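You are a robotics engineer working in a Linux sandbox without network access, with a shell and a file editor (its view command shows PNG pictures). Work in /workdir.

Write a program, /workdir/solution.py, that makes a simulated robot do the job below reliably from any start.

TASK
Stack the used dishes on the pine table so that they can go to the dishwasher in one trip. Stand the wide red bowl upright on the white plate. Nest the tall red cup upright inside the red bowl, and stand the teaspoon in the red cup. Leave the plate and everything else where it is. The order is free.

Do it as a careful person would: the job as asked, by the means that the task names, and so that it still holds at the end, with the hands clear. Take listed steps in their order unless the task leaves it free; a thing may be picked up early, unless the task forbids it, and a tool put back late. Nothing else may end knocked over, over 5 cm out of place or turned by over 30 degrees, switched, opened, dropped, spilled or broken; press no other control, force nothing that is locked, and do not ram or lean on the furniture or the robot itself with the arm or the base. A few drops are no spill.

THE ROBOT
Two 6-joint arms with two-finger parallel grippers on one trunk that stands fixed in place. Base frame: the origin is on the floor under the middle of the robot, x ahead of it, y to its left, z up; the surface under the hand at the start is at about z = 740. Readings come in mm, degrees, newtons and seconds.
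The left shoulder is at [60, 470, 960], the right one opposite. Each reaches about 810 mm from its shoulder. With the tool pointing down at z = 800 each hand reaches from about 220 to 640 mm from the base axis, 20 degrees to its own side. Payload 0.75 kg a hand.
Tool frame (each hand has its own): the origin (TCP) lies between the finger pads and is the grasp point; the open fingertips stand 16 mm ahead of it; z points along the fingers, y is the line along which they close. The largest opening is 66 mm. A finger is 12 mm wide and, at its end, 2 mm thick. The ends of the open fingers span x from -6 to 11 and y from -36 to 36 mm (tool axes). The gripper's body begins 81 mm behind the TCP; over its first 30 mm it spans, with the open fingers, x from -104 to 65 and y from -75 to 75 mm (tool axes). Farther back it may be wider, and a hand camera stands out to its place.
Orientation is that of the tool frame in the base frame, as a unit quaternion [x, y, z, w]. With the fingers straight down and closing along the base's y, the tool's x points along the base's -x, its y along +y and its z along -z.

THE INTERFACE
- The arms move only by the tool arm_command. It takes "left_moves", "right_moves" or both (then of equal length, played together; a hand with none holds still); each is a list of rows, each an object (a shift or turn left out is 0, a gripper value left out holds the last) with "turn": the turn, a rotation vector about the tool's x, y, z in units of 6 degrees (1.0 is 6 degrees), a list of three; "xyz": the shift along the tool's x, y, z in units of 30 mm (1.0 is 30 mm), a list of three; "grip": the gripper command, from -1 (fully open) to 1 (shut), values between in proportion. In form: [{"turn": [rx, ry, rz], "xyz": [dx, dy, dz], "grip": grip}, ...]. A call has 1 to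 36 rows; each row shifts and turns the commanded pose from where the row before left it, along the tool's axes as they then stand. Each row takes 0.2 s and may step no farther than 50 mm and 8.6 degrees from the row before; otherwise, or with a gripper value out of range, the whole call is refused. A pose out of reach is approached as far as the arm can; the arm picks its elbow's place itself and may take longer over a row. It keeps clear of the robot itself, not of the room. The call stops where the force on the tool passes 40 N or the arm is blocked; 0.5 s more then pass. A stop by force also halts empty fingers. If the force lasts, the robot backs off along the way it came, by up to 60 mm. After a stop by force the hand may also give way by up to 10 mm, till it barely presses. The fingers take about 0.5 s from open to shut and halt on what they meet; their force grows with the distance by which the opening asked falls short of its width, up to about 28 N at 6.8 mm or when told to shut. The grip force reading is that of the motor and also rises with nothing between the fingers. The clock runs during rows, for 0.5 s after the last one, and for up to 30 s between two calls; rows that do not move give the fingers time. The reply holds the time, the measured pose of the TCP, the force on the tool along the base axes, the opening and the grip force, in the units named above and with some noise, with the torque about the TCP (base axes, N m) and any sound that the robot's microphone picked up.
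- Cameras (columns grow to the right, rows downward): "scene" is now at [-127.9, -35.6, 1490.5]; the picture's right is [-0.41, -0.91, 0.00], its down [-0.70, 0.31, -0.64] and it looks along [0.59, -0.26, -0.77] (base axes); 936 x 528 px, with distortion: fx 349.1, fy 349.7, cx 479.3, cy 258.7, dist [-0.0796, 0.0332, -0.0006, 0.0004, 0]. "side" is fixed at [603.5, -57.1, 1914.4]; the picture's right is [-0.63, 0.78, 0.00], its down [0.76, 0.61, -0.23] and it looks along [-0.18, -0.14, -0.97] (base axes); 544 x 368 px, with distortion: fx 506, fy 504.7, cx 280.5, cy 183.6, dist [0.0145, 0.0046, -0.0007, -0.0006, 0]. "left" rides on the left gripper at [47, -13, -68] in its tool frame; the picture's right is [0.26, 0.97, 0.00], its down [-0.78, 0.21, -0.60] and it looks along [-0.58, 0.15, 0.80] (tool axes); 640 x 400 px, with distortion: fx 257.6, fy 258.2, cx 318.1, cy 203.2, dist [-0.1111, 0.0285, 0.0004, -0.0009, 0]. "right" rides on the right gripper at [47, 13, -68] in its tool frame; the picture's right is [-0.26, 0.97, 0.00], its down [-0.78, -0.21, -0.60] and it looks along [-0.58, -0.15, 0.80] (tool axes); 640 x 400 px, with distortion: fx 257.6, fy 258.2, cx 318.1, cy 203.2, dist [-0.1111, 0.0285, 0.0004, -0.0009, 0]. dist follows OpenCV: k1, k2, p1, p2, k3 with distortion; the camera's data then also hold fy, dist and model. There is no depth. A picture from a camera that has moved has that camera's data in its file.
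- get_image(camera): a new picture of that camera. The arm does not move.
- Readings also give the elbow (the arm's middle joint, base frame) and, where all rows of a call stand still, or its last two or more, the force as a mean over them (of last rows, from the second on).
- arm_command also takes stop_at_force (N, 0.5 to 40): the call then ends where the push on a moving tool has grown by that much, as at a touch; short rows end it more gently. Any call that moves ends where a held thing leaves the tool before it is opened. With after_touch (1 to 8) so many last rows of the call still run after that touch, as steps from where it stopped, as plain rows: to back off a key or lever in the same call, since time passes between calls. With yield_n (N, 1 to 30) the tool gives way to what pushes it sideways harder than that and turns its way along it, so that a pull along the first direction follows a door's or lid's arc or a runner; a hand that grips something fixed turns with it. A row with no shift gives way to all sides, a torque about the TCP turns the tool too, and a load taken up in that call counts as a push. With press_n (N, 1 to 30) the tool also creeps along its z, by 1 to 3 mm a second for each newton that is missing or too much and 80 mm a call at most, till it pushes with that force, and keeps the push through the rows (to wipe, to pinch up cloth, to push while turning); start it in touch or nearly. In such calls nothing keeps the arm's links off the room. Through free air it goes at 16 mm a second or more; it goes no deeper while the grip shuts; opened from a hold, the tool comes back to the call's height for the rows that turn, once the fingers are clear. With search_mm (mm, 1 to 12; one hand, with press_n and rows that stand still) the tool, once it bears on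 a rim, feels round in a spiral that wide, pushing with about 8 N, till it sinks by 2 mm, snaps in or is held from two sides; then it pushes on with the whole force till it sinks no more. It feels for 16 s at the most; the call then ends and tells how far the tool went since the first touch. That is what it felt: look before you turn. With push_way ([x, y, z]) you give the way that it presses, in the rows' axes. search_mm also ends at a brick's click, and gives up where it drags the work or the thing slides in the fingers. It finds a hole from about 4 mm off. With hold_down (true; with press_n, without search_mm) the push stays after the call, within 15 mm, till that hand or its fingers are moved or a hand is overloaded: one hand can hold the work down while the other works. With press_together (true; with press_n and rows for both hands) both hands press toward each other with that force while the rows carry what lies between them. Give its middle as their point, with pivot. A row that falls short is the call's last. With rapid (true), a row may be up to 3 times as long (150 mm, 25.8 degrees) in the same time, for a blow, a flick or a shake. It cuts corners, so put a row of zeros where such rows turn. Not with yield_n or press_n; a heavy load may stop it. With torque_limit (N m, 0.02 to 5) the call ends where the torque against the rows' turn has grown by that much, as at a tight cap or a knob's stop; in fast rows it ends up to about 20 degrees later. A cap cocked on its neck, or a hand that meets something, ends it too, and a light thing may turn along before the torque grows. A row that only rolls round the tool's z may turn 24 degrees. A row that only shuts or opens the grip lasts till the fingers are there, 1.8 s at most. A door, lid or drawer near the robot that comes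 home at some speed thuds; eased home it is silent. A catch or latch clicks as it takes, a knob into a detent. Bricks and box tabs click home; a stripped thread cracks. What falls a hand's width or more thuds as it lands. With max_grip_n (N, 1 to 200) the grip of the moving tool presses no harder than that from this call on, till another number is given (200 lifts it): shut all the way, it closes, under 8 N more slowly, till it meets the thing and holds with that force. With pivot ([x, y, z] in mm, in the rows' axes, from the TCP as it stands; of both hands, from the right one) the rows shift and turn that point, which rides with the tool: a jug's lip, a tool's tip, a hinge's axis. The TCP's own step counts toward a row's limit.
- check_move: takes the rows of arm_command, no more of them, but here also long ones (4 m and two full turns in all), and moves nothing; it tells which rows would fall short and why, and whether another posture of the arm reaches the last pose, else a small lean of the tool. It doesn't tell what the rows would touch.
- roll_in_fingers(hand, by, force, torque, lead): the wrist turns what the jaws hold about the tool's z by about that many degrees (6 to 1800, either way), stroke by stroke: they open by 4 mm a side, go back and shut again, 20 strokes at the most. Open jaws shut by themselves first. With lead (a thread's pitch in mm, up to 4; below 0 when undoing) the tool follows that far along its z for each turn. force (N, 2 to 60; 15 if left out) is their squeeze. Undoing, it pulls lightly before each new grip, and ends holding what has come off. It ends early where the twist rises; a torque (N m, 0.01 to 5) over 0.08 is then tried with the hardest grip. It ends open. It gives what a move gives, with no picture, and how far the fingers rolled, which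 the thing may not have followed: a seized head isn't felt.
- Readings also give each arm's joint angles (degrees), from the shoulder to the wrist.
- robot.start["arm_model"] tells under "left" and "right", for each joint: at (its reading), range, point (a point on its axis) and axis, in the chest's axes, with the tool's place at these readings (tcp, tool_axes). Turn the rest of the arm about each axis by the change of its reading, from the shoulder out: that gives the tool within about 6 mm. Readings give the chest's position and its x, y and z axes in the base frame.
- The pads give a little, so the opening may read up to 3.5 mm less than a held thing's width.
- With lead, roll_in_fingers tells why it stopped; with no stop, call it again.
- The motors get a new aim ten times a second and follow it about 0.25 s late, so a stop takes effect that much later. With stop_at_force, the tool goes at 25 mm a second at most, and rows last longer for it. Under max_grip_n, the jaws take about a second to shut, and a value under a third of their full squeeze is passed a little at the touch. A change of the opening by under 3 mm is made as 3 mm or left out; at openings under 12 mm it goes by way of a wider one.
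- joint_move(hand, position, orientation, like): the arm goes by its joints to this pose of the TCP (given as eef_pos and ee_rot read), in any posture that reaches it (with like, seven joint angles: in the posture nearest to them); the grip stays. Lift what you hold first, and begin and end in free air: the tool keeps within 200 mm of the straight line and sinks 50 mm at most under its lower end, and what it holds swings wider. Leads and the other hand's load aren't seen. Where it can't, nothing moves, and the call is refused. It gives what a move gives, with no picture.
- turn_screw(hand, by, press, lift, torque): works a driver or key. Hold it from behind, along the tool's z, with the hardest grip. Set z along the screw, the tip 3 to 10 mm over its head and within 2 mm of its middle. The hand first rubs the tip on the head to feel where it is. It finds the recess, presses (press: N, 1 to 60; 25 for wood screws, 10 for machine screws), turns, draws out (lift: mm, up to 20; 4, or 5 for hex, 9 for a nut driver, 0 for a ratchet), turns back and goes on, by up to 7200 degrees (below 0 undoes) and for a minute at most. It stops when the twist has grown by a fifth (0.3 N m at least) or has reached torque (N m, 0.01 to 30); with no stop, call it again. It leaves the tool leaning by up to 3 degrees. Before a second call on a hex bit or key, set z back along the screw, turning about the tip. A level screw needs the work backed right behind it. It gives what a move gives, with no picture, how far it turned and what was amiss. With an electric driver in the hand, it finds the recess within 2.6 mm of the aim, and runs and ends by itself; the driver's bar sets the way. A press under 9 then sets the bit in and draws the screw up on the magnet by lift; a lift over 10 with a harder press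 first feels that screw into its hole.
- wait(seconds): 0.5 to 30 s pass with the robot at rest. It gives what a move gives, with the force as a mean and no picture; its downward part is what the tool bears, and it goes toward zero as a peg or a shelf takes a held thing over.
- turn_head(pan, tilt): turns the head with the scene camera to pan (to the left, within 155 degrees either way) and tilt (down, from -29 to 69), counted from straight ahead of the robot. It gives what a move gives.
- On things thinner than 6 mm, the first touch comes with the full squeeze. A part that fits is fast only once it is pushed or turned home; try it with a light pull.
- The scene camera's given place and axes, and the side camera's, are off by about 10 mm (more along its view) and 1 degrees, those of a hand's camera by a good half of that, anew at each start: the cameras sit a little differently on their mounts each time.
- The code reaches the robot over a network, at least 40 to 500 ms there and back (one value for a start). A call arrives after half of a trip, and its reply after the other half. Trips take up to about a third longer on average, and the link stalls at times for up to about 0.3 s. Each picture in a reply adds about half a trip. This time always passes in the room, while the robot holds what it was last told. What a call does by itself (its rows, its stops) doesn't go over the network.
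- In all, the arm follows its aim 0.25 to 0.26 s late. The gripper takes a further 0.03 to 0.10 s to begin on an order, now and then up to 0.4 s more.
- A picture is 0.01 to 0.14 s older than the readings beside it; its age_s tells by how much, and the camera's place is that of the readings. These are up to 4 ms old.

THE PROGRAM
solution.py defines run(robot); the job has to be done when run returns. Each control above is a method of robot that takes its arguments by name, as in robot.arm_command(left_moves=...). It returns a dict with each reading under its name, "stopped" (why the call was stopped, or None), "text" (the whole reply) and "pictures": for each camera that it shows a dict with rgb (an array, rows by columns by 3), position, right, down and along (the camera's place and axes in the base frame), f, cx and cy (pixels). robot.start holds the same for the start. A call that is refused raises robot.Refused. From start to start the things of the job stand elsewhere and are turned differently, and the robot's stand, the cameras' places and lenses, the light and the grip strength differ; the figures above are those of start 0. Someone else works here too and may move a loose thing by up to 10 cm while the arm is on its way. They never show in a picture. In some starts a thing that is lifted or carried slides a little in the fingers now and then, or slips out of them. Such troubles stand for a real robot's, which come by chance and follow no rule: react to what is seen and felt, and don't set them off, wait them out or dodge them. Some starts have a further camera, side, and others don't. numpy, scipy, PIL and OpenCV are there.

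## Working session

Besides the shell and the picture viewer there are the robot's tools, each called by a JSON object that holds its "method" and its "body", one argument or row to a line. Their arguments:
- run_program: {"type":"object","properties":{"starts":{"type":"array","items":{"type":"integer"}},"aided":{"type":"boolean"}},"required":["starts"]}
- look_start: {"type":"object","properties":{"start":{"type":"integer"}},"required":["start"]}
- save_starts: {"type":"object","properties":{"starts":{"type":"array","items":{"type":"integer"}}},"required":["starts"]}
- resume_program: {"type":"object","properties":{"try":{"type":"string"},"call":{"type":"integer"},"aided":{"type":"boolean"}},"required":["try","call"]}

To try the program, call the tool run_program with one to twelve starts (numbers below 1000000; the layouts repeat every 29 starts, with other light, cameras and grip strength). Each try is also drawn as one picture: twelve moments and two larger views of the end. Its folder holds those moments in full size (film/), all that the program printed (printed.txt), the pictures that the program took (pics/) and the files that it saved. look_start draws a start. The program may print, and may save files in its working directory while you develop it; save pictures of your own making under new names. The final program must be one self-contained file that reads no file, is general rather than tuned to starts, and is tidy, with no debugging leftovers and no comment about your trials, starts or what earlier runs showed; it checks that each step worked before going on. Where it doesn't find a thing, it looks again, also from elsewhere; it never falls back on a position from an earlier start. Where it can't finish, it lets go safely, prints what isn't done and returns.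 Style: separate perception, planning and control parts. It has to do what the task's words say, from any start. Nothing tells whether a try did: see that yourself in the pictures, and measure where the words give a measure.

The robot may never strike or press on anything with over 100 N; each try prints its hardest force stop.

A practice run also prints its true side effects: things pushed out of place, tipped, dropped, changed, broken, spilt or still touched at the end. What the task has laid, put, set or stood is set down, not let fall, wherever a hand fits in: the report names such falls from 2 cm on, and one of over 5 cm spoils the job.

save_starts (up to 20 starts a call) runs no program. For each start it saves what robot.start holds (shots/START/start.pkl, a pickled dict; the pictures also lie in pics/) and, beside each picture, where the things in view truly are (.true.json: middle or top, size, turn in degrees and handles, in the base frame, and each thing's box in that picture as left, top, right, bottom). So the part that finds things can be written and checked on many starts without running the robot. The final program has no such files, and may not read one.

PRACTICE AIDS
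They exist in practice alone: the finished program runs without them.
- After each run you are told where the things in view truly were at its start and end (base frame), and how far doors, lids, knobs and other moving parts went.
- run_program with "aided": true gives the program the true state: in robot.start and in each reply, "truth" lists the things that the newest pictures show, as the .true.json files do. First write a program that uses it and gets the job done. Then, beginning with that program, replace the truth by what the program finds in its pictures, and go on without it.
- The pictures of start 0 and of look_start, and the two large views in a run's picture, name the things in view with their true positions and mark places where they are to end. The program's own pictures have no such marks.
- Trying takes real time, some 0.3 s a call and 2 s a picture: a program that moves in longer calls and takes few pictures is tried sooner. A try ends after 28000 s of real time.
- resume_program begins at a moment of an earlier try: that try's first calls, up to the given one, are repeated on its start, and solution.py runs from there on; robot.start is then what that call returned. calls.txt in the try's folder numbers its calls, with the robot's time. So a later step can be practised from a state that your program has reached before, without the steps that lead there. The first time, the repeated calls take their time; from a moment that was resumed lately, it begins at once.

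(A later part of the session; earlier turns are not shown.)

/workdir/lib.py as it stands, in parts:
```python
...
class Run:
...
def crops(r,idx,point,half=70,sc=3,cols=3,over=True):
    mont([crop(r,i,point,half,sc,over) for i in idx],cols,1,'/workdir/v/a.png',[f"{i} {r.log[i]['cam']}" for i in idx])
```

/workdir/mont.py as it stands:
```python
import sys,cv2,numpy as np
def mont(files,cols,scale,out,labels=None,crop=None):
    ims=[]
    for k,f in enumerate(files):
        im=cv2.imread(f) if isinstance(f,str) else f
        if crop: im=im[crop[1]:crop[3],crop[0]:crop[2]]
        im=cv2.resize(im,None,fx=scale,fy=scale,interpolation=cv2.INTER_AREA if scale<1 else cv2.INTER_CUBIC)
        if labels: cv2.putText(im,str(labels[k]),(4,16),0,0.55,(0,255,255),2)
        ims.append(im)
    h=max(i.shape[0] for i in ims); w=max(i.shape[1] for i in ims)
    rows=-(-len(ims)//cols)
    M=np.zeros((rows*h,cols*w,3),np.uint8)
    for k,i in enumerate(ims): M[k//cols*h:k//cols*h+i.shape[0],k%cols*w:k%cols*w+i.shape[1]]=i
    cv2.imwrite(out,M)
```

```bash
cd /workdir; cat src/dev.py lib.py build.sh brief.sh ed.py; cat runs/021_start100/out.txt | cut -c1-220
```

```text
# ---------------- development wrapper (not part of the final program) ----------------
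import pickle, sys, traceback, time as _time
_run = run
def run(robot):
    np.set_printoptions(suppress=True, precision=1, linewidth=220)
    out = open('out.txt', 'w'); G = globals(); LOG = []; state = {}
    real_print = print
    def log(*a): real_print(f"[{state['body'].readings['t']:6.1f}]" if 'body' in state else '', *a, file=out, flush=True)
    G['log'] = log
    G['print'] = lambda *a: (real_print(*a), log('PRINT', *a))
    def wrap(owner, name, after=None, before=None):
        f = getattr(owner, name) if not isinstance(owner, dict) else owner[name]
        def g(*a, **k):
            if before: before(*a, **k)
            r = f(*a, **k)
            if after: after(r, *a, **k)
            return r
        if isinstance(owner, dict): owner[name] = g
        else: setattr(owner, name, g)
    wrap(Body, '__init__', after=lambda r, s, *a: state.update(body=s))
    def look(self, camera):
        r = self.robot.get_image(camera=camera); picture = r['pictures'][camera]
        view = View(camera, picture, self.arms[camera].joints if camera in SIDES else None); self.place(view)
        view.n = len(LOG); state['truth'] = r.get('truth')
        pic = {k: v for k, v in picture.items() if k != 'rgb'}
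        LOG.append(dict(cam=camera, pic=pic, png=cv2.imencode('.png', np.asarray(picture['rgb'])[:, :, ::-1])[1], q={s: a.joints for s, a in self.arms.items()}, w={s: a.opening for s, a in self.arms.items()},
                        truth=r.get('truth'), state=self.rig.state.copy(), info=self.rig.information.copy(), t=self.readings['t']))
        return view
    Body.look = look
    def fitted(r, rig, views, dishes, *a, **k):
        tr = {t['name'].split()[-1]: t for t in state.get('truth') or []}
        txt = ''
        for d, c in zip(*r):
            txt += f" | {d.shape.name} {d.foot} t{d.tilt:.1f} {c[0]:.0f}/{c[1]:.0f}"
            if d.shape.name in tr: t = tr[d.shape.name]; txt += f" err{d.pose[:3, 3] + d.pose[:3, 2] * d.shape.height / 2 - t['centre']} T{t.get('tilt')}"
        log('   fit', [(v.camera[0] + str(v.n)) for v in views], 'L' if rig.state is not state.get('old') else '-', txt); state['old'] = rig.state
        for v in views: LOG[v.n].update(pose=v.pose, dishes=[(d.shape.name, d.pose) for d in r[0]], guess=[(d.shape.name, d.pose, d.doubt) for d in dishes])
    wrap(Rig, 'fit', after=fitted)
    def moved(r, arm, way, pace):
        aim = arm.body.rig.hand_pose(arm.side, arm.command - arm.trim); m = inverse(aim) @ arm.pose
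        log(f"      {arm.side[0]} pace{pace:.0f} at", arm.pose[:3, 3], 'off', arm.pose[:3, 3] - aim[:3, 3], f"{np.linalg.norm(rotvec_of(m)):.1f}deg", 'F', arm.reading('contact_force'), 'w', arm.opening)
    wrap(Arm, 'follow', after=moved)
    wrap(Arm, 'grip', after=lambda r, arm, w, **k: log(f"   {arm.side} grip {w} ->", arm.opening, arm.reading('grip_force'), arm.pose[:3, 3], 'F', arm.reading('contact_force')))
    def spoon_txt(pose):
        t = [t for t in state.get('truth') or [] if t['name'] == 'teaspoon']
        c = carry(pose, np.array([[70, 0, 7.]]))[0]
        return f"{c} yaw {np.degrees(np.arctan2(pose[1, 0], pose[0, 0])):.0f} z {carry(pose, spoon_points())[:, 2].min():.0f}" + (f" err{c - t[0]['centre']} T{t[0]['yaw'], t[0]['tilt'], t[0]['foot_top_z']}" if t else '')
    def mark(views, pose):
        for v in views: LOG[v.n].update(spoon=pose, pose=v.pose)
    def found(r, views, *a):
        if r[0] is not None and sys._getframe(2).f_code.co_name not in ('find_spoon', '<genexpr>', '<listcomp>'): log('   spoon', [(v.camera[0] + str(v.n)) for v in views], f'{r[1]:.2f}', spoon_txt(r[0])); mark(views, r[0])
    wrap(G, 'find_spoon', after=found); wrap(G, 'refine_spoon', after=found)
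    def heldf(r, views, tool, grip, *a):
        log('   held', [(v.camera[0] + str(v.n)) for v in views], f'{r[1]:.2f}', spoon_txt(tool @ inverse(r[0])), 'change', rotvec_of(grip @ inverse(r[0])), 'hold', carry(r[0], PINCH[None])[0]); mark(views, tool @ inverse(r[0]))
        for v in views: LOG[v.n].update(tool=tool, grip=grip)
    wrap(G, 'find_held_spoon', after=heldf)
    wrap(G, 'floor_cover', after=lambda r, v, cup: log('   within', [v.camera[0] + str(v.n)], r and round(r, 2), f'off axis {angle_between(v.eye - cup.foot - 146 * Z, Z):.0f}'))
    wrap(Arm, 'touch_down', after=lambda r, arm: log('   touch', arm.pose[:3, 3], arm.reading('contact_force'), 'tips', carry(arm.pose, finger_points(arm.opening))[:, 2].min().round(1)))
    wrap(Trouble, '__init__', before=lambda s, *a: log('TROUBLE', *a))
    for name in [n for n in vars(Job) if callable(vars(Job)[n]) and not n.startswith('_') and n not in ('look', 'travel', 'see_dishes', 'check_hold')]:
        wrap(Job, name, before=lambda s, *a, name=name, **k: log(name, *[getattr(x, 'name', x) for x in a if isinstance(x, (str, Shape, int, float))]))
    if 'dev_hooks' in G: G['dev_hooks'](wrap, log, LOG, state)
    t0 = _time.time()
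    try: _run(robot)
    except Exception: log(traceback.format_exc()); real_print('CRASH', traceback.format_exc()[-900:])
    finally:
        log('real time', round(_time.time() - t0), 'pictures', len(LOG))
        pickle.dump(dict(log=LOG, model=robot.start['arm_model'], chest=robot.start['chest position']), open('log.pkl', 'wb'))
import sys,pickle,json,time,glob,os
from mont import mont
_src=''.join(open(f).read() for f in sorted(glob.glob('/workdir/src/p[1-9]_*.py')))
open('/tmp/_all.py','w').write(_src)
exec(compile(_src,'/tmp/_all.py','exec'))
np.set_printoptions(suppress=True,precision=1,linewidth=220)
NM={'side plate':PLATE,'red bowl':BOWL,'red cup':CUP}
def start(n): return pickle.load(open(f'/workdir/shots/{n}/start.pkl','rb'))
def truth(n):
    th={}
    for f in glob.glob(f'/workdir/shots/{n}/pics/*.true.json'):
        for t in json.load(open(f))['things']: th[t['name']]=t
    return th
def readT(r,side):
    T=np.eye(4); T[:3,:3]=Rotation.from_quat(r[side+'_ee_rot']).as_matrix(); T[:3,3]=r[side+'_eef_pos']; return T
def bgr(v): return np.ascontiguousarray(v.image[:,:,::-1].astype(np.uint8))
def dots(im,px,col=(0,255,0),s=1,r=1):
    for p in np.reshape(px,(-1,2)):
        if np.all(np.abs(p)<5000): cv2.circle(im,(int((p[0]+.5)*s*16-8),int((p[1]+.5)*s*16-8)),int(r*16),col,-1,cv2.LINE_AA,4)
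SH={s.name:s for s in (PLATE,BOWL,CUP)}
def rundir(n): return sorted(glob.glob(f'/workdir/runs/{int(n):03d}_*'))[0] if str(n).isdigit() else glob.glob(f'/workdir/runs/{n}*')[0]
class Run:
    def __init__(s,n):
        s.dir=rundir(n); d=pickle.load(open(s.dir+'/log.pkl','rb')); s.log=d['log']; s.kin={k:Kinematics(d['model'][k],np.array(d['chest'])) for k in SIDES}
    def rig(s,i):
        r=Rig(s.kin); r.state=s.log[i]['state'].copy(); r.information=s.log[i]['info'].copy(); return r
    def view(s,i):
        l=s.log[i]; v=View(l['cam'],dict(l['pic'],rgb=cv2.imdecode(l['png'],1)[:,:,::-1]),l['q'].get(l['cam'])); s.body(i).place(v); v.n=i; return v
    def body(s,i):
        import types
        b=Body.__new__(Body); b.rig=s.rig(i); l=s.log[i]
        b.arms={k:types.SimpleNamespace(joints=l['q'][k],opening=l['w'][k],pose=b.rig.hand_pose(k,l['q'][k])) for k in SIDES}; return b
    def groups(s,word='fit'):
        import re
        for line in open(s.dir+'/out.txt'):
            m=re.search(r'   '+word+r" (\[.*?\])",line)
            if m: yield [int(x[1:]) for x in eval(m.group(1))],line
    def truth(s,i): return {t['name'].split()[-1]:t for t in s.log[i]['truth'] or []}
    def draw(s,i,sc=1,over=True):
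        l=s.log[i]; v=s.view(i); im=cv2.resize(bgr(v),None,fx=sc,fy=sc,interpolation=cv2.INTER_CUBIC)
        if 'pose' in l and over:
            v.pose=l['pose']
            for n,T in l.get('dishes',[]):
                d=Dish(SH[n],T); dots(im,v.project(carry(T,outline(d.shape,d.local(v.eye))[0][::2])),(0,255,0) if n!='cup' else (255,255,0),sc,.8)
            if l.get('spoon') is not None: dots(im,v.project(carry(l['spoon'],spoon_points())),(255,0,255),sc,.7)
        return im
    def show(s,idx,cols=3,sc=1,out='/workdir/v/a.png',over=True):
        ims=[]
        for i in idx:
            im=s.draw(i,sc,over)
            if s.log[i]['cam']=='scene': im=im[int(40*sc):int(440*sc),int(150*sc):int(790*sc)]
            ims.append(im)
        mont(ims,cols,1,out,[f"{i} {s.log[i]['cam']} t{s.log[i]['t']:.0f}" for i in idx])
def crop(r,i,point,half,sc,over=True):
    im=r.draw(i,sc,over); v=r.view(i); c=((v.project(np.array(point,float))+.5)*sc).astype(int); h=int(half*sc)
    im=cv2.copyMakeBorder(im,2000,2000,2000,2000,cv2.BORDER_CONSTANT); c=np.clip(c,-1000,3500)+2000
    return im[c[1]-h:c[1]+h,c[0]-h:c[0]+h].copy()
def crops(r,idx,point,half=70,sc=3,cols=3,over=True):
    mont([crop(r,i,point,half,sc,over) for i in idx],cols,1,'/workdir/v/a.png',[f"{i} {r.log[i]['cam']}" for i in idx])
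#!/bin/bash
# ./build.sh        -> dev build (logging);   ./build.sh final -> clean program
cd /workdir
if [ "$1" = final ]; then cat src/p[1-9]_*.py > solution.py; else cat src/p[1-9]_*.py $1 src/dev.py > solution.py; fi
python3 -m py_compile solution.py && wc -l solution.py
#!/bin/bash
# ./brief.sh RUN : compact log
for d in runs/$1*; do echo "== $d"; grep -E "TROUBLE|PRINT|grip 0|touch|held|spoon \[|within|move_|real time|Error|put_aside" $d/out.txt | grep -v "PRINT Trying" | cut -c1-${2:-190}; done
def edit(p,*pairs):
    s=open(p).read()
    for a,b in pairs:
        assert s.count(a)==1,(s.count(a),a)
        s=s.replace(a,b)
    open(p,'w').write(s)
def between(p,a,b,new):
    s=open(p).read(); i=s.index(a); j=s.index(b,i) if b else len(s)
    open(p,'w').write(s[:i]+new+s[j:])
P1,P2,P3,P4,P5=['/workdir/src/'+n for n in ('p1_geometry.py','p2_perception.py','p3_planning.py','p4_control.py','p5_job.py')]
[   0.0] work
[   0.0] withdraw
[   3.3]       l pace36 at [ 320.   429.6 1091.7] off [-0.  -0.4  1.7] 0.9deg F [12.9, 0.9, 5.9] w 66.1
[   6.5]       r pace36 at [ 320.6 -430.7 1091.6] off [ 0.6 -0.7  1.6] 0.4deg F [12.3, -0.5, 7.5] w 66.1
[   6.5] calibrate
[   8.0]    fit ['s0'] L  | plate [479.2  10.7 740. ] t0.0 88/88 | bowl [ 672.1 -188.   740. ] t0.0 127/129 | cup [ 363.9 -182.8  740. ] t0.0 139/140
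[   8.0]    fit ['s0', 'l1'] L  | plate [479.7   8.7 740.2] t0.1 177/177 | bowl [ 673.5 -189.7  739.8] t0.0 249/253 | cup [ 364.1 -185.1  740.1] t0.0 283/285
[  13.7]       l pace36 at [ 301.   -76.2 1008.2] off [-1.6  4.6  8.8] 0.5deg F [-5.5, 24.5, -5.4] w 66.1
[  13.7]    fit ['s0', 'l2'] L  | plate [476.1   9.1 740. ] t0.1 171/171 | bowl [ 668.8 -190.2  739.7] t0.1 250/254 | cup [ 359.3 -183.9  740.3] t0.0 245/247
[  17.4]       l pace36 at [300.2 125.1 984. ] off [ 1.5 -3.   1.9] 0.4deg F [4.9, -13.5, -0.7] w 66.1
[  17.4]    fit ['s0', 'l3'] L  | plate [476.3   9.4 740. ] t0.2 149/149 | bowl [ 669.3 -189.9  739.5] t0.1 249/252 | cup [ 359.6 -184.   740.5] t0.1 283/285
[  21.1]       l pace36 at [ 317.4  430.5 1087.5] off [-1.5  0.4 -4.5] 0.8deg F [1.6, 0.0, -7.2] w 66.1
[  21.1]    fit ['s0', 'r4'] L  | plate [472.8   5.7 740. ] t0.2 110/147 | bowl [ 664.2 -194.6  739.6] t0.2 143/154 | cup [ 354.7 -186.8  740.5] t0.1 277/281
[  25.7]       r pace36 at [ 324.2  -23.3 1006.5] off [-0.6 -3.4  7.1] 0.4deg F [-8.2, -21.9, -5.6] w 66.1
[  25.7]    fit ['s0', 'r5'] L  | plate [472.5   5.2 740. ] t0.2 141/141 | bowl [ 664.3 -195.   739.5] t0.2 253/256 | cup [ 355.  -187.3  740.6] t0.1 280/281
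[  28.6]       r pace36 at [ 236.8 -212.2 1038.7] off [-0.5  2.7  5.1] 0.5deg F [2.1, 11.4, 4.7] w 66.1
[  28.6]    fit ['s0', 'r6'] L  | plate [471.8   5.  740.1] t0.3 146/146 | bowl [ 663.1 -195.5  739.4] t0.2 251/256 | cup [ 353.3 -187.1  740.7] t0.1 274/275
[  33.4]       r pace36 at [ 313.4 -435.2 1086.4] off [-5.   0.2 -0.2] 1.0deg F [-10.4, 2.7, -9.7] w 66.1
[  33.4] survey
[  33.4] other_views
[  33.4]    fit ['s7', 'l8', 'r9'] L  | plate [473.1   5.1 740.1] t0.3 203/244 | bowl [ 664.3 -195.9  739.4] t0.2 268/273 | cup [ 354.4 -187.4  740.5] t0.1 416/424
[  33.4] move_dish bowl
[  33.4] watch
[  38.6]       l pace36 at [508.6 210.1 938.2] off [-2.5  3.7 10.8] 0.6deg F [-16.8, 4.5, 0.4] w 66.1
[  38.6] take_dish bowl
[  41.9]       r pace36 at [ 582.  -238.2  884.2] off [-3.9 -2.6  8.5] 0.6deg F [-15.2, -6.9, 1.4] w 66.1
[  41.9]    fit ['s10', 'r11'] L  | plate [472.2   4.6 740. ] t0.3 145/155 | bowl [ 662.2 -196.   739.6] t0.2 235/248 | cup [ 353.7 -187.7  740.4] t0.2 160/161
[  44.5]    right grip 44.0 -> 44.0 0.1 [ 583.8 -237.2  886.5] F [-9.6, -4.4, 2.2]
[  45.5]       r pace10 at [ 584.1 -237.1  886.7] off [ 0.2 -1.5 10.8] 0.8deg F [-7.3, -3.2, 1.7] w 44.0
[  46.4]       r pace10 at [ 582.7 -236.7  876.9] off [-1.2 -1.1  1.1] 0.2deg F [-14.7, -5.9, 1.6] w 44.0
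[  48.8]       r pace10 at [ 611.4 -219.4  811.4] off [-2.8 -0.  -1.1] 0.6deg F [-18.7, -7.7, 3.9] w 44.0
[  49.7]       r pace10 at [ 615.3 -218.5  813.2] off [1.1 0.9 0.6] 0.2deg F [-19.7, -8.9, 3.1] w 44.0
[  49.7]    fit ['s12', 'r13'] L  | plate [471.4   4.5 739.9] t0.3 124/136 | bowl [ 661.6 -196.4  739.7] t0.2 179/208 | cup [ 353.2 -187.7  740.4] t0.2 138/140
[  52.2]       r pace10 at [ 615.4 -217.2  813.2] off [1.9 2.7 0.6] 0.2deg F [6.2, 3.2, 3.9] w 44.0
[  53.1]       r pace10 at [ 613.1 -217.8  809.8] off [-0.5  2.1 -2.9] 0.2deg F [8.8, 4.7, 2.5] w 44.0
[  54.1]       r pace10 at [ 612.1 -220.1  807.6] off [-1.5 -0.2 -5. ] 0.5deg F [12.8, 5.7, 0.7] w 44.0
[  55.0]       r pace10 at [ 612.  -221.4  807. ] off [-1.5 -1.6 -5.7] 0.4deg F [11.8, 5.2, -1.6] w 44.0
[  56.7]    right grip 0 -> 3.1 32.8 [ 611.9 -221.9  807.4] F [10.8, 4.7, 0.0]
[  57.9]       r pace10 at [ 607.9 -224.8  808.5] off [ -4.   -2.9 -18.9] 1.5deg F [15.1, 5.9, -8.2] w 3.1
[  59.0]       r pace10 at [ 607.4 -224.4  818.5] off [-4.4 -2.5 -8.9] 1.4deg F [-2.5, 0.0, -10.4] w 3.1
[  60.0]       r pace10 at [ 609.6 -222.9  826. ] off [-2.3 -1.  -1.4] 0.6deg F [-2.6, 0.3, -8.8] w 4.8
[  60.0] seat_dish bowl
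[  60.0] TROUBLE the right hand holds nothing
[  60.0] PRINT Trying again: the right hand holds nothing
[  60.0] withdraw
[  64.2]       r pace36 at [ 321.9 -434.6 1086.6] off [ 3.8  0.4 -0.8] 0.7deg F [11.7, 0.7, 5.4] w 3.1
[  65.4]    right grip 66.0 -> 66.1 0.1 [ 319.8 -434.4 1086.8] F [9.0, 1.0, 2.8]
[  68.2]       l pace36 at [ 322.2  428.2 1092.2] off [ 3.3  1.  -0.4] 1.3deg F [11.7, -0.2, 5.3] w 66.1
[  68.2] survey
[  68.2] other_views
[  68.2]    fit ['s14', 'l15', 'r16'] L  | plate [473.4   4.8 740. ] t0.3 212/241 | bowl [ 394.5 -459.   740.1] t0.0 76/260 | cup [ 355.  -187.7  740. ] t0.2 387/394
[  68.2]    fit ['s14', 'l15', 'r16'] -  | plate [472.8   4.9 740.1] t0.3 212/242 | cup [ 354.4 -187.4  740. ] t0.2 383/425 | bowl [ 661.6 -196.4  739.7] t0.2 0/248
[  68.2]    fit ['s14', 'l15', 'r16'] -  | plate [473.    4.9 740.1] t0.3 212/241 | cup [ 354.4 -187.5  740. ] t0.2 396/401 | bowl [ 366.1 -434.8  764.4] t66.7 252/257
[  68.2]    fit ['s14', 'l15', 'r16'] -  | plate [472.4   4.6 740.1] t0.3 211/240 | cup [ 353.8 -187.7  739.9] t0.2 400/404 | bowl [ 469.4 -455.2  788.9] t88.1 131/267
< truncated lines 202-232 >
...r29'] L  | bowl [471.8   2.7 762.9] t0.0 185/241 | plate [472.4   4.4 740.3] t0.2 131/131 | cup [ 353.  -187.4  739.8] t0.2 140/140
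[ 111.6] set_dish_down
[ 116.1]    touch [426.5 -21.8 820.1] [1.1, 0.8, 10.0] tips 804.2
[ 116.1]    fit ['s30', 'l31', 'r32'] L  | bowl [472.4   5.4 746.5] t0.8 181/229 | plate [472.2   4.6 740.4] t0.2 121/124 | cup [ 353.  -187.1  739.7] t0.3 138/140
[ 116.1] release_dish
[ 119.3]    right grip 44.0 -> 44.5 0.0 [425.3 -23.9 812.8] F [-7.5, -9.8, 2.2]
[ 120.2]       r pace10 at [424.5 -25.2 812.1] off [ -0.9  -1.4 -12.7] 0.5deg F [4.3, 5.1, -0.6] w 44.5
[ 121.4]       r pace10 at [422.1 -27.2 810.4] off [ -3.2  -3.3 -14.4] 1.5deg F [5.2, 6.8, -6.0] w 44.5
[ 122.5]       r pace10 at [423.6 -27.1 817.5] off [-1.8 -3.3 -7.3] 1.0deg F [2.9, 2.7, -8.7] w 44.5
[ 123.5]       r pace10 at [424.1 -25.5 821.6] off [-1.3 -1.7 -3.2] 0.5deg F [3.5, 3.8, -7.0] w 44.5
[ 125.6]       r pace10 at [400.2 -39.  880.8] off [2.3 2.2 3.7] 0.7deg F [11.5, 16.8, -5.0] w 44.5
[ 125.6] withdraw
[ 129.5]       r pace36 at [ 320.1 -435.4 1083.5] off [ 2.6 -0.1 -4. ] 0.7deg F [11.3, 0.9, 6.3] w 44.5
[ 131.6]    right grip 66.0 -> 66.1 0.0 [ 316.7 -435.8 1083.9] F [-0.7, -0.1, -5.2]
[ 134.4]       l pace36 at [ 320.4  426.3 1092.1] off [ 1.5 -1.2 -0.4] 1.3deg F [11.7, 0.7, 5.3] w 66.1
[ 134.4] survey
[ 134.4] other_views
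[ 134.4]    fit ['s33', 'l34', 'r35'] L  | plate [472.3   4.6 740.2] t0.2 164/182 | bowl [473.3   6.  746.7] t0.3 378/396 | cup [ 353.3 -187.7  739.8] t0.3 415/424
[ 134.4] move_dish cup
[ 134.4] watch
[ 139.5]       l pace36 at [413.6 201.2 997.7] off [-0.   2.1 12.7] 1.6deg F [1.6, 0.4, 6.0] w 66.1
[ 139.5] take_dish cup
[ 142.2]       r pace36 at [ 320.  -203.9  941.1] off [ 2.8 -2.   5.7] 0.6deg F [2.5, 0.0, 6.6] w 66.1
[ 142.2]    fit ['s36', 'r37'] L  | plate [472.3   4.4 740.3] t0.2 82/107 | bowl [474.4   5.6 745.4] t0.7 189/203 | cup [ 353.4 -187.6  739.8] t0.2 213/232
[ 145.0]    right grip 36.0 -> 36.1 0.0 [ 318.5 -203.1  938. ] F [-0.4, -1.2, 3.2]
[ 145.9]       r pace10 at [ 318.5 -203.1  938. ] off [ 1.2 -1.2  2.6] 0.5deg F [-1.7, -1.7, 3.5] w 36.1
[ 148.2]       r pace10 at [ 322.1 -183.4  870.4] off [2.4 0.2 4.6] 0.5deg F [2.7, -0.5, 5.9] w 36.1
[ 149.3]       r pace10 at [ 320.4 -183.9  866.2] off [ 0.7 -0.3  0.4] 0.3deg F [3.9, 0.0, 7.5] w 36.1
[ 149.3]    fit ['s38', 'r39'] L  | plate [472.1   4.6 740.3] t0.2 66/79 | bowl [475.9   6.  743.4] t0.4 141/149 | cup [ 353.  -187.1  739.9] t0.2 159/184
[ 151.9]    right grip 0 -> 6.2 32.8 [ 319.5 -184.2  864.9] F [-1.5, -1.1, 5.5]
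[ 153.1]       r pace10 at [ 312.7 -189.   866.8] off [ -6.9  -4.8 -18.1] 2.5deg F [-0.7, -1.0, -11.8] w 5.9
[ 154.2]       r pace10 at [ 317.6 -185.4  881.4] off [-1.9 -1.2 -3.5] 0.8deg F [-0.5, -1.0, -10.6] w 5.9
[ 154.2] seat_dish cup
[ 154.2]    fit ['s40', 'l41', 'r42'] L  | cup [ 354.9 -184.9  759.3] t5.4 243/269 | plate [471.5   4.2 740.3] t0.2 109/112 | bowl [472.7   5.4 745.8] t0.3 268/279
[ 154.2] carry_dish
[ 160.8]       r pace20 at [ 444.9   10.5 1002.4] off [ 1.  -1.9 18.3] 1.2deg F [6.8, 6.4, 7.5] w 4.8
[ 160.8]    fit ['s43', 'l44', 'r45'] L  | cup [471.   15.3 875.2] t5.3 220/249 | plate [472.    2.4 740.3] t0.2 114/120 | bowl [473.2   3.7 746.1] t0.4 241/252
[ 164.3]       r pace10 at [ 442.4    7.1 1014.6] off [-0.8 -1.8 13.1] 0.9deg F [-23.3, -25.0, -11.4] w 4.8
[ 165.5]       r pace10 at [ 443.5    7.8 1008.3] off [ 0.3 -1.2  6.9] 0.7deg F [-2.5, -3.6, 2.7] w 4.8
[ 166.5]       r pace10 at [ 442.8    9.6 1000.3] off [-0.4  0.6 -1.1] 0.3deg F [7.6, 6.5, 6.8] w 4.8
[ 169.1]       r pace10 at [443.7   9.9 900.8] off [  0.5   0.9 -18.1] 2.0deg F [20.3, 21.2, 1.8] w 4.8
[ 170.2]       r pace10 at [441.6   9.7 907.7] off [ -1.6   0.8 -11.1] 0.9deg F [21.5, 23.1, -0.4] w 4.8
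[ 171.2]       r pace10 at [440.8   9.3 912.8] off [-2.4  0.3 -6.1] 0.6deg F [23.8, 24.9, -0.1] w 4.8
[ 172.1]       r pace10 at [441.4   8.5 913.7] off [-1.8 -0.5 -5.1] 0.5deg F [6.2, 7.2, -5.1] w 4.8
[ 173.2]       r pace10 at [442.9   8.5 917.6] off [-0.3 -0.5 -1.2] 0.3deg F [20.2, 21.7, -0.8] w 4.8
[ 173.2]    fit ['s46', 'l47', 'r48'] L  | cup [473.6   3.3 793. ] t0.5 227/249 | plate [471.5   2.8 740.4] t0.2 119/124 | bowl [472.    1.3 746.5] t0.4 234/249
[ 176.3]       r pace10 at [443.2   7.3 907. ] off [ 1.5 -0.1  5.9] 0.5deg F [19.7, 20.4, 0.8] w 4.8
[ 177.3]       r pace10 at [443.    7.4 906.6] off [ 1.3 -0.   5.5] 0.6deg F [4.7, 6.2, -1.9] w 4.8
[ 178.2]       r pace10 at [443.    7.4 906.6] off [ 1.3 -0.   5.5] 0.8deg F [8.9, 7.8, 1.1] w 4.8
[ 179.2]       r pace10 at [441.7   6.7 905.8] off [ 0.  -0.8  4.7] 0.3deg F [-11.3, -12.5, -3.6] w 4.8
[ 180.1]       r pace10 at [442.3   7.2 906.5] off [ 0.5 -0.3  5.4] 0.5deg F [0.1, 0.4, 2.8] w 4.5
[ 180.1]    fit ['s49', 'l50', 'r51'] L  | cup [473.    1.8 781.2] t0.6 214/233 | plate [471.6   2.8 740.5] t0.2 118/121 | bowl [472.2   1.2 746.5] t0.4 231/247
[ 183.4]       r pace4 at [443.    9.  902.2] off [0.7 1.7 7.2] 0.7deg F [6.7, 6.4, 5.9] w 4.5
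[ 184.3]       r pace10 at [442.2   8.  899.3] off [-0.1  0.7  4.3] 0.5deg F [5.3, 5.3, 5.9] w 4.5
[ 185.3]       r pace10 at [442.8   6.8 895.8] off [ 0.5 -0.5  0.8] 0.3deg F [-13.1, -14.0, 1.3] w 4.5
[ 185.3] release_dish
[ 186.4]    right grip 36.0 -> 35.6 0.0 [443.4   6.6 895.2] F [-6.6, -5.8, 2.9]
[ 187.6]       r pace10 at [442.3   5.3 899.1] off [-1.2 -1.3 -8.1] 0.7deg F [-17.2, -18.2, -3.6] w 35.6
[ 188.5]       r pace10 at [443.1   5.9 901.8] off [-0.3 -0.7 -5.4] 0.6deg F [-10.6, -10.2, -3.2] w 35.6
[ 190.7]       r pace10 at [438.5  -6.4 941.4] off [ -2.4   0.5 -24.4] 2.2deg F [-3.3, -2.3, -9.7] w 35.6
[ 191.9]       r pace10 at [441.2  -7.3 963.6] off [ 0.3 -0.4 -2.3] 0.4deg F [6.6, 9.0, -3.6] w 35.6
[ 191.9] withdraw
[ 196.1]       r pace36 at [ 321.2 -435.8 1085.1] off [ 4.   0.7 -2.1] 0.5deg F [12.3, 0.0, 5.9] w 35.6
[ 197.2]    right grip 66.0 -> 66.1 0.1 [ 319.  -436.5 1084.9] F [11.4, 0.2, 3.8]
[ 199.6]       l pace36 at [ 318.6  425.3 1087.5] off [-1.  -0.7 -4.8] 1.6deg F [1.4, -2.1, -8.3] w 66.1
[ 199.6] survey
[ 199.6] other_views
[ 199.6]    fit ['s52', 'l53', 'r54'] L  | plate [471.3   3.1 740.4] t0.2 183/193 | bowl [470.6   1.  747.2] t0.2 265/292 | cup [469.6   2.9 766.5] t8.1 294/308
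[ 199.6] move_dish cup
[ 199.6] watch
[ 204.5]       r pace36 at [ 410.8 -194.9  990.2] off [-0.1 -2.8  4.8] 0.8deg F [3.4, -0.4, 7.2] w 66.1
[ 204.5] take_dish cup
[ 208.4]       l pace36 at [467.7  20.  984.3] off [ 1.2  2.5 19. ] 1.3deg F [1.9, -1.4, 5.7] w 66.1
[ 208.4]    fit ['s55', 'l56'] L  | plate [472.    2.9 740.5] t0.2 70/76 | bowl [471.9   0.6 746. ] t0.2 111/125 | cup [472.3   2.4 767.5] t9.0 183/192
[ 210.9]    left grip 36.0 -> 36.1 0.1 [467.2  19.5 982.2] F [3.2, -2.7, 6.4]
[ 211.9]       l pace10 at [463.6  19.6 966.4] off [0.4 1.  0.4] 0.5deg F [11.3, -13.1, 3.0] w 36.1
[ 214.3]       l pace10 at [481.3   9.3 911.9] off [-1.7 -1.6 14.7] 0.9deg F [-5.9, 4.7, 3.6] w 36.1
[ 215.5]       l pace10 at [483.6   9.6 902.2] off [ 0.5 -1.2  5. ] 0.6deg F [1.0, -0.9, 6.3] w 36.1
[ 216.5]       l pace10 at [483.9  10.8 896.3] off [ 0.8 -0.  -1. ] 0.2deg F [-6.3, 7.0, 2.4] w 36.1
[ 216.5]    fit ['s57', 'l58'] L  | plate [471.9   2.9 740.5] t0.2 69/72 | bowl [471.8   0.5 745.8] t0.4 112/129 | cup [473.3   1.9 767.2] t8.9 142/150
[ 219.2]    left grip 0 -> 6.2 32.9 [483.8  10.8 895.1] F [-3.6, 3.6, 3.2]
[ 220.5]       l pace10 at [482.7  12.1 899.9] off [ -1.1   1.3 -15.1] 1.3deg F [-8.5, 9.3, -3.6] w 5.9
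[ 221.7]       l pace10 at [481.9  12.1 900. ] off [ -1.8   1.3 -15.1] 1.5deg F [-3.7, 4.5, -8.2] w 5.9
[ 222.8]       l pace10 at [483.3  12.5 905.1] off [ -0.5   1.7 -10. ] 1.1deg F [4.9, -6.5, -7.2] w 5.9
[ 223.8]       l pace10 at [484.4  11.1 913.6] off [ 0.7  0.3 -1.5] 0.3deg F [-0.4, 0.9, -9.1] w 5.9
[ 223.8] seat_dish cup
[ 223.8]    fit ['s59', 'l60', 'r61'] L  | cup [475.2  -3.1 786.4] t7.3 208/224 | plate [471.4   3.6 740.5] t0.2 105/109 | bowl [469.7  -0.8 746.2] t0.2 197/227
[ 227.4]       l pace10 at [496.1  13.2 927.3] off [ 1.5 -2.8 26.4] 2.5deg F [-17.7, 17.8, -2.3] w 5.6
[ 228.8]       l pace10 at [496.6  14.3 911.1] off [ 1.9 -1.7 10.1] 1.3deg F [-2.7, 1.6, 2.9] w 5.6
[ 229.7]       l pace10 at [495.5  16.8 901.4] off [0.8 0.8 0.5] 0.2deg F [-9.8, 9.8, 0.3] w 5.6
[ 229.7]    fit ['s62', 'l63', 'r64'] L  | cup [471.2   0.3 774.6] t0.5 178/187 | plate [471.7   3.4 740.5] t0.2 110/114 | bowl [470.   -0.7 746. ] t0.1 195/232
[ 232.8]       l pace4 at [495.9  16.3 899.6] off [ 0.5 -0.6  2.6] 0.1deg F [-0.3, -1.6, 5.0] w 5.6
[ 233.8]       l pace10 at [496.   16.1 897.8] off [ 0.5 -0.8  0.8] 0.3deg F [2.3, -3.2, 5.9] w 5.6
[ 233.8] release_dish
[ 234.9]    left grip 36.0 -> 35.6 0.0 [495.7  16.5 896.1] F [1.9, -2.7, 4.6]
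[ 236.0]       l pace10 at [493.9  18.6 896.6] off [ -1.7   2.1 -11.4] 1.0deg F [-12.1, 12.9, -3.1] w 35.6
[ 237.0]       l pace10 at [495.7  16.9 904.3] off [ 0.   0.5 -3.8] 0.7deg F [-10.3, 9.3, -3.9] w 35.6
[ 239.1]       l pace10 at [485.7  28.2 947.5] off [  1.7   0.5 -18.7] 1.5deg F [11.8, -13.4, -3.5] w 35.6
[ 240.2]       l pace10 at [484.2  29.5 958.2] off [ 0.2  1.8 -8. ] 1.2deg F [0.4, -1.5, -8.9] w 35.6
[ 240.2] withdraw
[ 244.1]       l pace36 at [ 319.8  429.3 1091. ] off [ 0.5  2.8 -0.9] 0.8deg F [12.5, 0.6, 3.7] w 35.6
[ 245.4]    left grip 66.0 -> 65.5 0.0 [ 317.2  430.  1090.7] F [12.0, 1.8, 6.8]
[ 247.8]       r pace36 at [ 318.2 -434.6 1079.6] off [ 1.2  1.5 -7.6] 1.1deg F [0.6, 0.5, -9.3] w 66.1
[ 247.8] survey
[ 247.8] other_views
[ 247.8]    fit ['s65', 'l66', 'r67'] L  | plate [471.2   3.2 740.5] t0.2 179/194 | bowl [470.5  -1.1 746.9] t0.1 266/294 | cup [468.8  -0.5 766.5] t0.4 287/298
[ 247.8] locate_spoon
[ 247.8] other_views
[ 247.8]    spoon ['s65', 'l66', 'r67'] 0.86 [587.5 213.6 747. ] yaw -54 z 742
[ 247.8] move_spoon
[ 247.8] watch
[ 254.5]       r pace36 at [ 532.2 -191.7 1043.8] off [-0.2 -0.6 -2.2] 0.9deg F [-24.4, -7.1, -7.0] w 66.1
[ 254.5] take_spoon
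[ 257.9]       l pace36 at [558.6 253.6 813.4] off [ 2.1 -2.3 10.7] 1.2deg F [-10.7, 4.9, 5.8] w 65.5
[ 257.9]    spoon ['l68'] 0.66 [590.3 212.8 747. ] yaw -54 z 742
[ 257.9]    spoon ['l68'] 0.46 [576.  232.6 747. ] yaw 129 z 742
[ 259.5]    left grip 40 -> 39.5 0.0 [558.9 253.2 812. ] F [-11.9, 3.1, 5.3]
[ 261.1]       l pace10 at [559.8 251.9 781.2] off [ 0.  -3.7  9.5] 1.1deg F [-11.9, 3.0, 6.9] w 39.5
[ 262.2]       l pace10 at [558.9 253.1 773.3] off [-0.9 -2.4  1.6] 0.4deg F [-12.3, 2.3, 6.7] w 39.5
[ 263.3]       l pace10 at [560.4 254.7 772.6] off [ 0.6 -0.8  0.9] 0.4deg F [-13.0, 3.2, 6.9] w 39.5
[ 263.3]    spoon ['l69'] 0.55 [588.8 215.6 747. ] yaw -54 z 742
[ 264.9]    left grip 26.0 -> 25.5 0.0 [560.9 255.6 772.1] F [-7.1, 2.7, 6.5]
[ 265.9]       l pace10 at [561.5 255.3 769.3] off [ 3.5 -2.7  3.6] 0.7deg F [-2.0, -0.4, 5.7] w 25.5
[ 266.8]       l pace10 at [559.2 257.1 766.3] off [ 1.3 -1.   0.6] 0.2deg F [3.6, 0.0, 3.2] w 25.5
[ 269.2]    touch [559.4 257.7 759.6] [-8.1, 2.1, 10.3] tips 742.0
[ 270.3]       l pace4 at [558.9 257.8 760. ] off [ 1.  -0.3 -1.1] 0.4deg F [1.4, -0.6, 0.7] w 26.0
[ 271.4]    left grip 0 -> 7.6 32.8 [559.9 259.1 759.9] F [0.8, -0.3, 2.2]
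[ 273.1]       l pace10 at [555.6 262.3 784.8] off [ -4.3   3.1 -20.2] 1.8deg F [10.9, -3.9, -12.2] w 7.6
[ 273.1] stand_spoon
[ 273.1] carry_spoon
[ 287.4]       l pace20 at [ 470.5    0.3 1083.8] off [-0.6  2.3 18.6] 1.1deg F [2.7, -2.9, 6.2] w 7.3
[ 287.4] spoon_landing
[ 287.4]    fit ['s70', 'l71', 'r72'] L  | plate [472.5   3.  740.5] t0.2 98/137 | bowl [471.   -2.3 747.2] t0.6 163/252 | cup [471.6  -1.  767.1] t1.1 246/259
[ 287.4]    held ['s70', 'r72'] 0.49 [ 480.    -5.7 1031.2] yaw -35 z 961 change [0.  9.5 0. ] hold [25.8  0.   1.9]
[ 291.4]       l pace10 at [ 469.1   -1.6 1080.3] off [-2.7  0.9 13.9] 1.0deg F [-18.0, 22.7, -11.8] w 7.3
[ 292.5]       l pace10 at [ 470.3   -4.1 1070.5] off [-1.5 -1.6  4. ] 0.6deg F [4.4, -6.6, 6.8] w 7.3
[ 293.5]       l pace10 at [ 471.9   -2.1 1068.5] off [0.1 0.4 2. ] 0.2deg F [2.5, -3.9, 6.9] w 7.3
[ 293.5] spoon_landing
[ 293.5]    fit ['s73', 'l74', 'r75'] L  | plate [472.6   3.3 740.4] t0.2 116/152 | bowl [471.3  -1.4 746.9] t0.3 182/269 | cup [471.9  -1.1 767.4] t1.1 234/252
[ 293.5]    held ['s73', 'r75'] 0.49 [ 476.3   -3.6 1015.3] yaw 133 z 945 change [ 0. 10.  0.] hold [26.2  0.5  1.6]
[ 298.1]       l pace10 at [ 474.4   -3.4 1051.9] off [  2.6  -0.8 -14.4] 1.4deg F [2.4, -6.0, 0.3] w 7.3
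[ 299.2]       l pace10 at [ 474.2   -3.6 1054.8] off [  2.3  -1.  -11.6] 1.2deg F [-4.6, 6.0, -9.0] w 7.3
[ 300.1]       l pace10 at [ 474.3   -3.7 1056.6] off [ 2.4 -1.1 -9.7] 0.9deg F [3.8, -3.7, -6.7] w 7.3
[ 301.1]       l pace10 at [ 472.7   -2.4 1066.3] off [ 0.8  0.2 -0. ] 0.1deg F [11.5, -14.1, 1.9] w 7.3
[ 304.8]       l pace10 at [473.8  -2.7 954.1] off [-0.9  2.4 28.7] 2.6deg F [2.3, -2.4, 4.7] w 7.3
[ 306.2]       l pace10 at [472.5  -3.8 927.4] off [-2.2  1.3  2. ] 0.4deg F [-12.6, 18.3, -1.4] w 7.3
[ 307.1]       l pace10 at [473.2  -6.6 925.6] off [-1.4 -1.5  0.2] 0.2deg F [-14.2, 18.1, -2.3] w 7.3
[ 308.8]       l pace4 at [474.7  -8.1 911.2] off [ 0.1 -3.   5.8] 0.5deg F [2.2, -2.6, 5.0] w 7.3
[ 309.8]       l pace10 at [473.3  -6.6 905.2] off [-1.4 -1.5 -0.2] 0.4deg F [2.4, -3.0, 5.9] w 7.3
[ 310.7]       l pace10 at [474.2  -4.8 903.7] off [-0.5  0.3 -1.7] 0.2deg F [-9.4, 9.4, 1.4] w 7.3
[ 311.8]    left grip 16.0 -> 16.5 0.0 [474.1  -4.6 903.5] F [-11.3, 12.2, 0.1]
[ 313.0]       l pace10 at [472.5  -2.9 903.3] off [ -1.6   1.6 -12.2] 1.0deg F [-10.0, 11.6, -4.3] w 16.5
[ 313.9]       l pace10 at [472.7  -3.1 906. ] off [-1.4  1.5 -9.5] 1.1deg F [-0.9, -0.5, -2.9] w 16.5
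[ 314.9]       l pace10 at [473.1  -3.5 907.2] off [-1.   1.1 -8.4] 1.0deg F [0.1, -0.6, -6.2] w 16.5
[ 315.8]       l pace10 at [474.1  -4.5 909.5] off [ 0.   0.1 -6. ] 0.6deg F [6.7, -9.8, -5.4] w 16.5
[ 317.6]       l pace10 at [475.2  -4.9 954.5] off [ 1.1 -0.3 -9. ] 0.6deg F [-0.5, -0.8, -7.4] w 16.5
[ 317.6] withdraw
[ 322.6]       l pace36 at [ 322.1  426.7 1092.2] off [ 3.  -0.2  0.7] 1.3deg F [12.9, 0.6, 4.1] w 16.5
[ 324.7]    left grip 66.0 -> 65.8 0.0 [ 319.7  428.1 1089.9] F [7.6, 1.0, 3.5]
[ 328.1]       r pace36 at [ 319.9 -434.6 1083.9] off [ 3.   1.5 -3.2] 0.5deg F [13.1, -0.1, 5.9] w 66.1
[ 328.1] survey
[ 328.1] other_views
[ 328.1]    fit ['s76', 'l77', 'r78'] L  | plate [471.4   3.2 740.4] t0.2 187/196 | bowl [470.5  -1.  746.7] t0.1 271/298 | cup [468.9  -1.1 766.5] t1.0 297/307
[ 328.1] locate_spoon
[ 328.1] spoon_stands
[ 335.0]       r pace36 at [442.2 -22.4 988.3] off [ 0.5 -4.9 -1.7] 0.8deg F [-16.5, -20.9, -6.7] w 66.1
[ 335.0]    fit ['s79', 'r80'] L  | plate [472.4   3.1 740.4] t0.2 145/153 | bowl [471.2  -1.4 747.1] t0.3 154/192 | cup [472.1  -1.4 766.5] t1.8 217/224
[ 340.8]       r pace36 at [ 321.3 -435.8 1084.9] off [ 4.4  0.3 -2.2] 0.8deg F [12.8, 0.1, 7.2] w 66.1
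[ 340.8]    within ['r80'] 0.28 off axis 11
[ 340.8] withdraw
[ 340.8] PRINT Done: the bowl is on the plate, the cup in the bowl and the spoon in the cup.
[ 340.8] real time 395 pictures 81
```

```bash
cd /workdir; ls runs/021_start100 runs/021_start100/film; sed -n 1,200p runs/021_start100/calls.txt | cut -c1-150 | sed -n 38,62p; cat runs/021_start116/out.txt | grep -n -A14 "release_dish" | cut -c1-200; cat t17.py
```

```text
runs/021_start100:
calls.txt
film
film.png
log.pkl
out.txt
pics
printed.txt
solution.py

runs/021_start100/film:
00_0s.png
01_34s.png
02_50s.png
03_85s.png
04_104s.png
05_129s.png
06_150s.png
07_191s.png
08_224s.png
09_288s.png
10_328s.png
11_341s.png
38 60.0 s arm_command
39 64.2 s arm_command
40 65.4 s arm_command
41 68.2 s arm_command
42 68.4 s get_image
43 68.9 s get_image
44 69.2 s get_image
45 75.7 s arm_command
46 78.2 s arm_command
47 78.5 s get_image
48 78.9 s get_image
49 80.8 s arm_command
50 81.8 s arm_command
51 82.7 s arm_command
52 85.1 s arm_command
53 86.0 s arm_command
54 87.0 s arm_command
55 87.9 s arm_command
56 88.8 s arm_command
57 89.0 s get_image
58 89.5 s get_image
59 91.3 s arm_command
60 92.2 s arm_command
61 93.3 s arm_command
62 94.7 s arm_command
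54:[  68.0] release_dish
55-[  71.0]    right grip 44.0 -> 43.8 0.1 [ 355.  -358.   822.9] F [-5.9, -0.4, 3.4]
56-[  72.1]       r pace10 at [ 348.4 -358.7  824.2] off [ -6.6  -0.7 -10.6] 2.2deg F [-1.3, -0.4, -9.4] w 43.8
57-[  73.1]       r pace10 at [ 352.5 -357.3  832.7] off [-2.5  0.7 -2.2] 0.7deg F [0.2, -0.1, -9.7] w 43.8
58-[  75.2]       r pace10 at [ 367.4 -386.6  884.6] off [-2.3  0.2 -2.6] 0.3deg F [0.6, 1.1, -10.5] w 43.8
59-[  75.2] withdraw
60-[  77.5]       r pace36 at [ 312.1 -426.6 1091.9] off [-2.8 -0.5 -3.3] 0.9deg F [2.1, 1.3, -7.1] w 43.8
61-[  79.4]    right grip 66.0 -> 65.8 0.1 [ 312.3 -425.8 1092.9] F [-6.2, -0.2, -7.4]
62-[  82.1]       l pace36 at [ 318.1  425.4 1094.4] off [ 0.4 -1.1 -3.7] 0.2deg F [0.3, -0.7, -8.3] w 66.1
63-[  82.1] survey
64-[  82.1] other_views
65-[  82.1]    fit ['s26', 'l27', 'r28'] L  | plate [ 326.1 -312.3  740.7] t0.2 134/145 | bowl [ 326.8 -311.2  746.6] t0.7 380/400 | cup [ 583.9 -325.1  739.1] t0.2 391/403
66-[  82.1] move_dish cup
67-[  82.1] watch
68-[  87.9]       l pace36 at [ 379.2  -34.5 1016.9] off [-1.7  5.5  0.8] 0.9deg F [-15.0, 15.8, -4.8] w 66.1
--
97:[ 122.8] release_dish
98-[ 123.8]    right grip 36.0 -> 36.0 0.1 [ 307.6 -286.7  894.2] F [-3.2, -0.3, 3.6]
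99-[ 124.8]       r pace10 at [ 303.4 -289.5  895.5] off [ -4.2  -2.8 -10.7] 1.7deg F [-1.4, -0.4, -7.8] w 36.0
100-[ 125.7]       r pace10 at [ 306.  -287.5  902.4] off [-1.6 -0.8 -3.8] 0.7deg F [0.5, 2.0, -10.4] w 36.0
101-[ 127.7]       r pace10 at [ 304.4 -287.4  963.1] off [-1.1 -2.1 -3.1] 0.6deg F [1.3, 1.7, -9.0] w 36.0
102-[ 127.7] withdraw
103-[ 129.9]       r pace36 at [ 315.1 -425.5 1086.6] off [-0.6  0.9 -8.8] 1.4deg F [2.5, 0.1, -7.0] w 36.0
104-[ 130.9]    right grip 66.0 -> 66.1 0.1 [ 314.9 -425.7 1088.3] F [3.9, 0.3, -7.3]
105-[ 134.7]       l pace36 at [ 321.3  423.6 1099.2] off [ 3.5 -3.6  1.1] 0.8deg F [12.6, 0.2, 6.4] w 66.1
106-[ 134.7] survey
107-[ 134.7] other_views
108-[ 134.7]    fit ['s45', 'l46', 'r47'] L  | plate [ 326.9 -312.6  740.8] t0.3 134/144 | bowl [ 327.1 -311.8  746.7] t0.5 253/276 | cup [ 327.1 -311.9  766.7] t0.5 314/327
109-[ 134.7] locate_spoon
110-[ 134.7] other_views
111-[ 134.7]    spoon ['s45', 'l46', 'r47'] 0.85 [265.5 -47.  747. ] yaw -169 z 742
from lib import *
import re
for d in sorted(sum((glob.glob(f'runs/{a}_*') for a in sys.argv[1:]),[])):
    r=Run(os.path.basename(d)); lines=open(d+'/out.txt').read().split('\n'); on=False; out=''
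    for ln in lines:
        if 'seat_dish cup' in ln: on=True; out+=' ||'
        if on and ('locate_spoon' in ln or 'move_dish' in ln or 'put_aside' in ln): on=False
        m=re.search(r"   fit (\[.*?\])",ln)
        if on and m:
            i=int(eval(m.group(1))[0][1:]); t=r.truth(i); ds=dict(r.log[i]['dishes'])
            if 'cup' in t and 'bowl' in t and t['cup']['foot_top_z'][0]<800 and np.hypot(*(np.array(t['cup']['centre'])-t['bowl']['centre'])[:2])<30:
                e=np.hypot(*(ds['cup'][:2,3]-ds['bowl'][:2,3])) if 'cup' in ds and 'bowl' in ds else -1
                g=ds['cup'][2,3]-ds['bowl'][2,3]-19 if e>=0 else -1
                out+=f"  e{e:.1f} g{g:.0f}/{t['cup']['centre'][2]-839.5:.0f} T{t['cup']['tilt']},{t['bowl']['tilt']}"
    print(d[5:],out)
```

```bash
cd /workdir; python3 - <<'E'
from lib import *
r=Run('021_start100')
crops(r,[49,50,51,52,53,54],[472,3,850],half=90,sc=3,cols=3)
E
```

```text
(no output)
```

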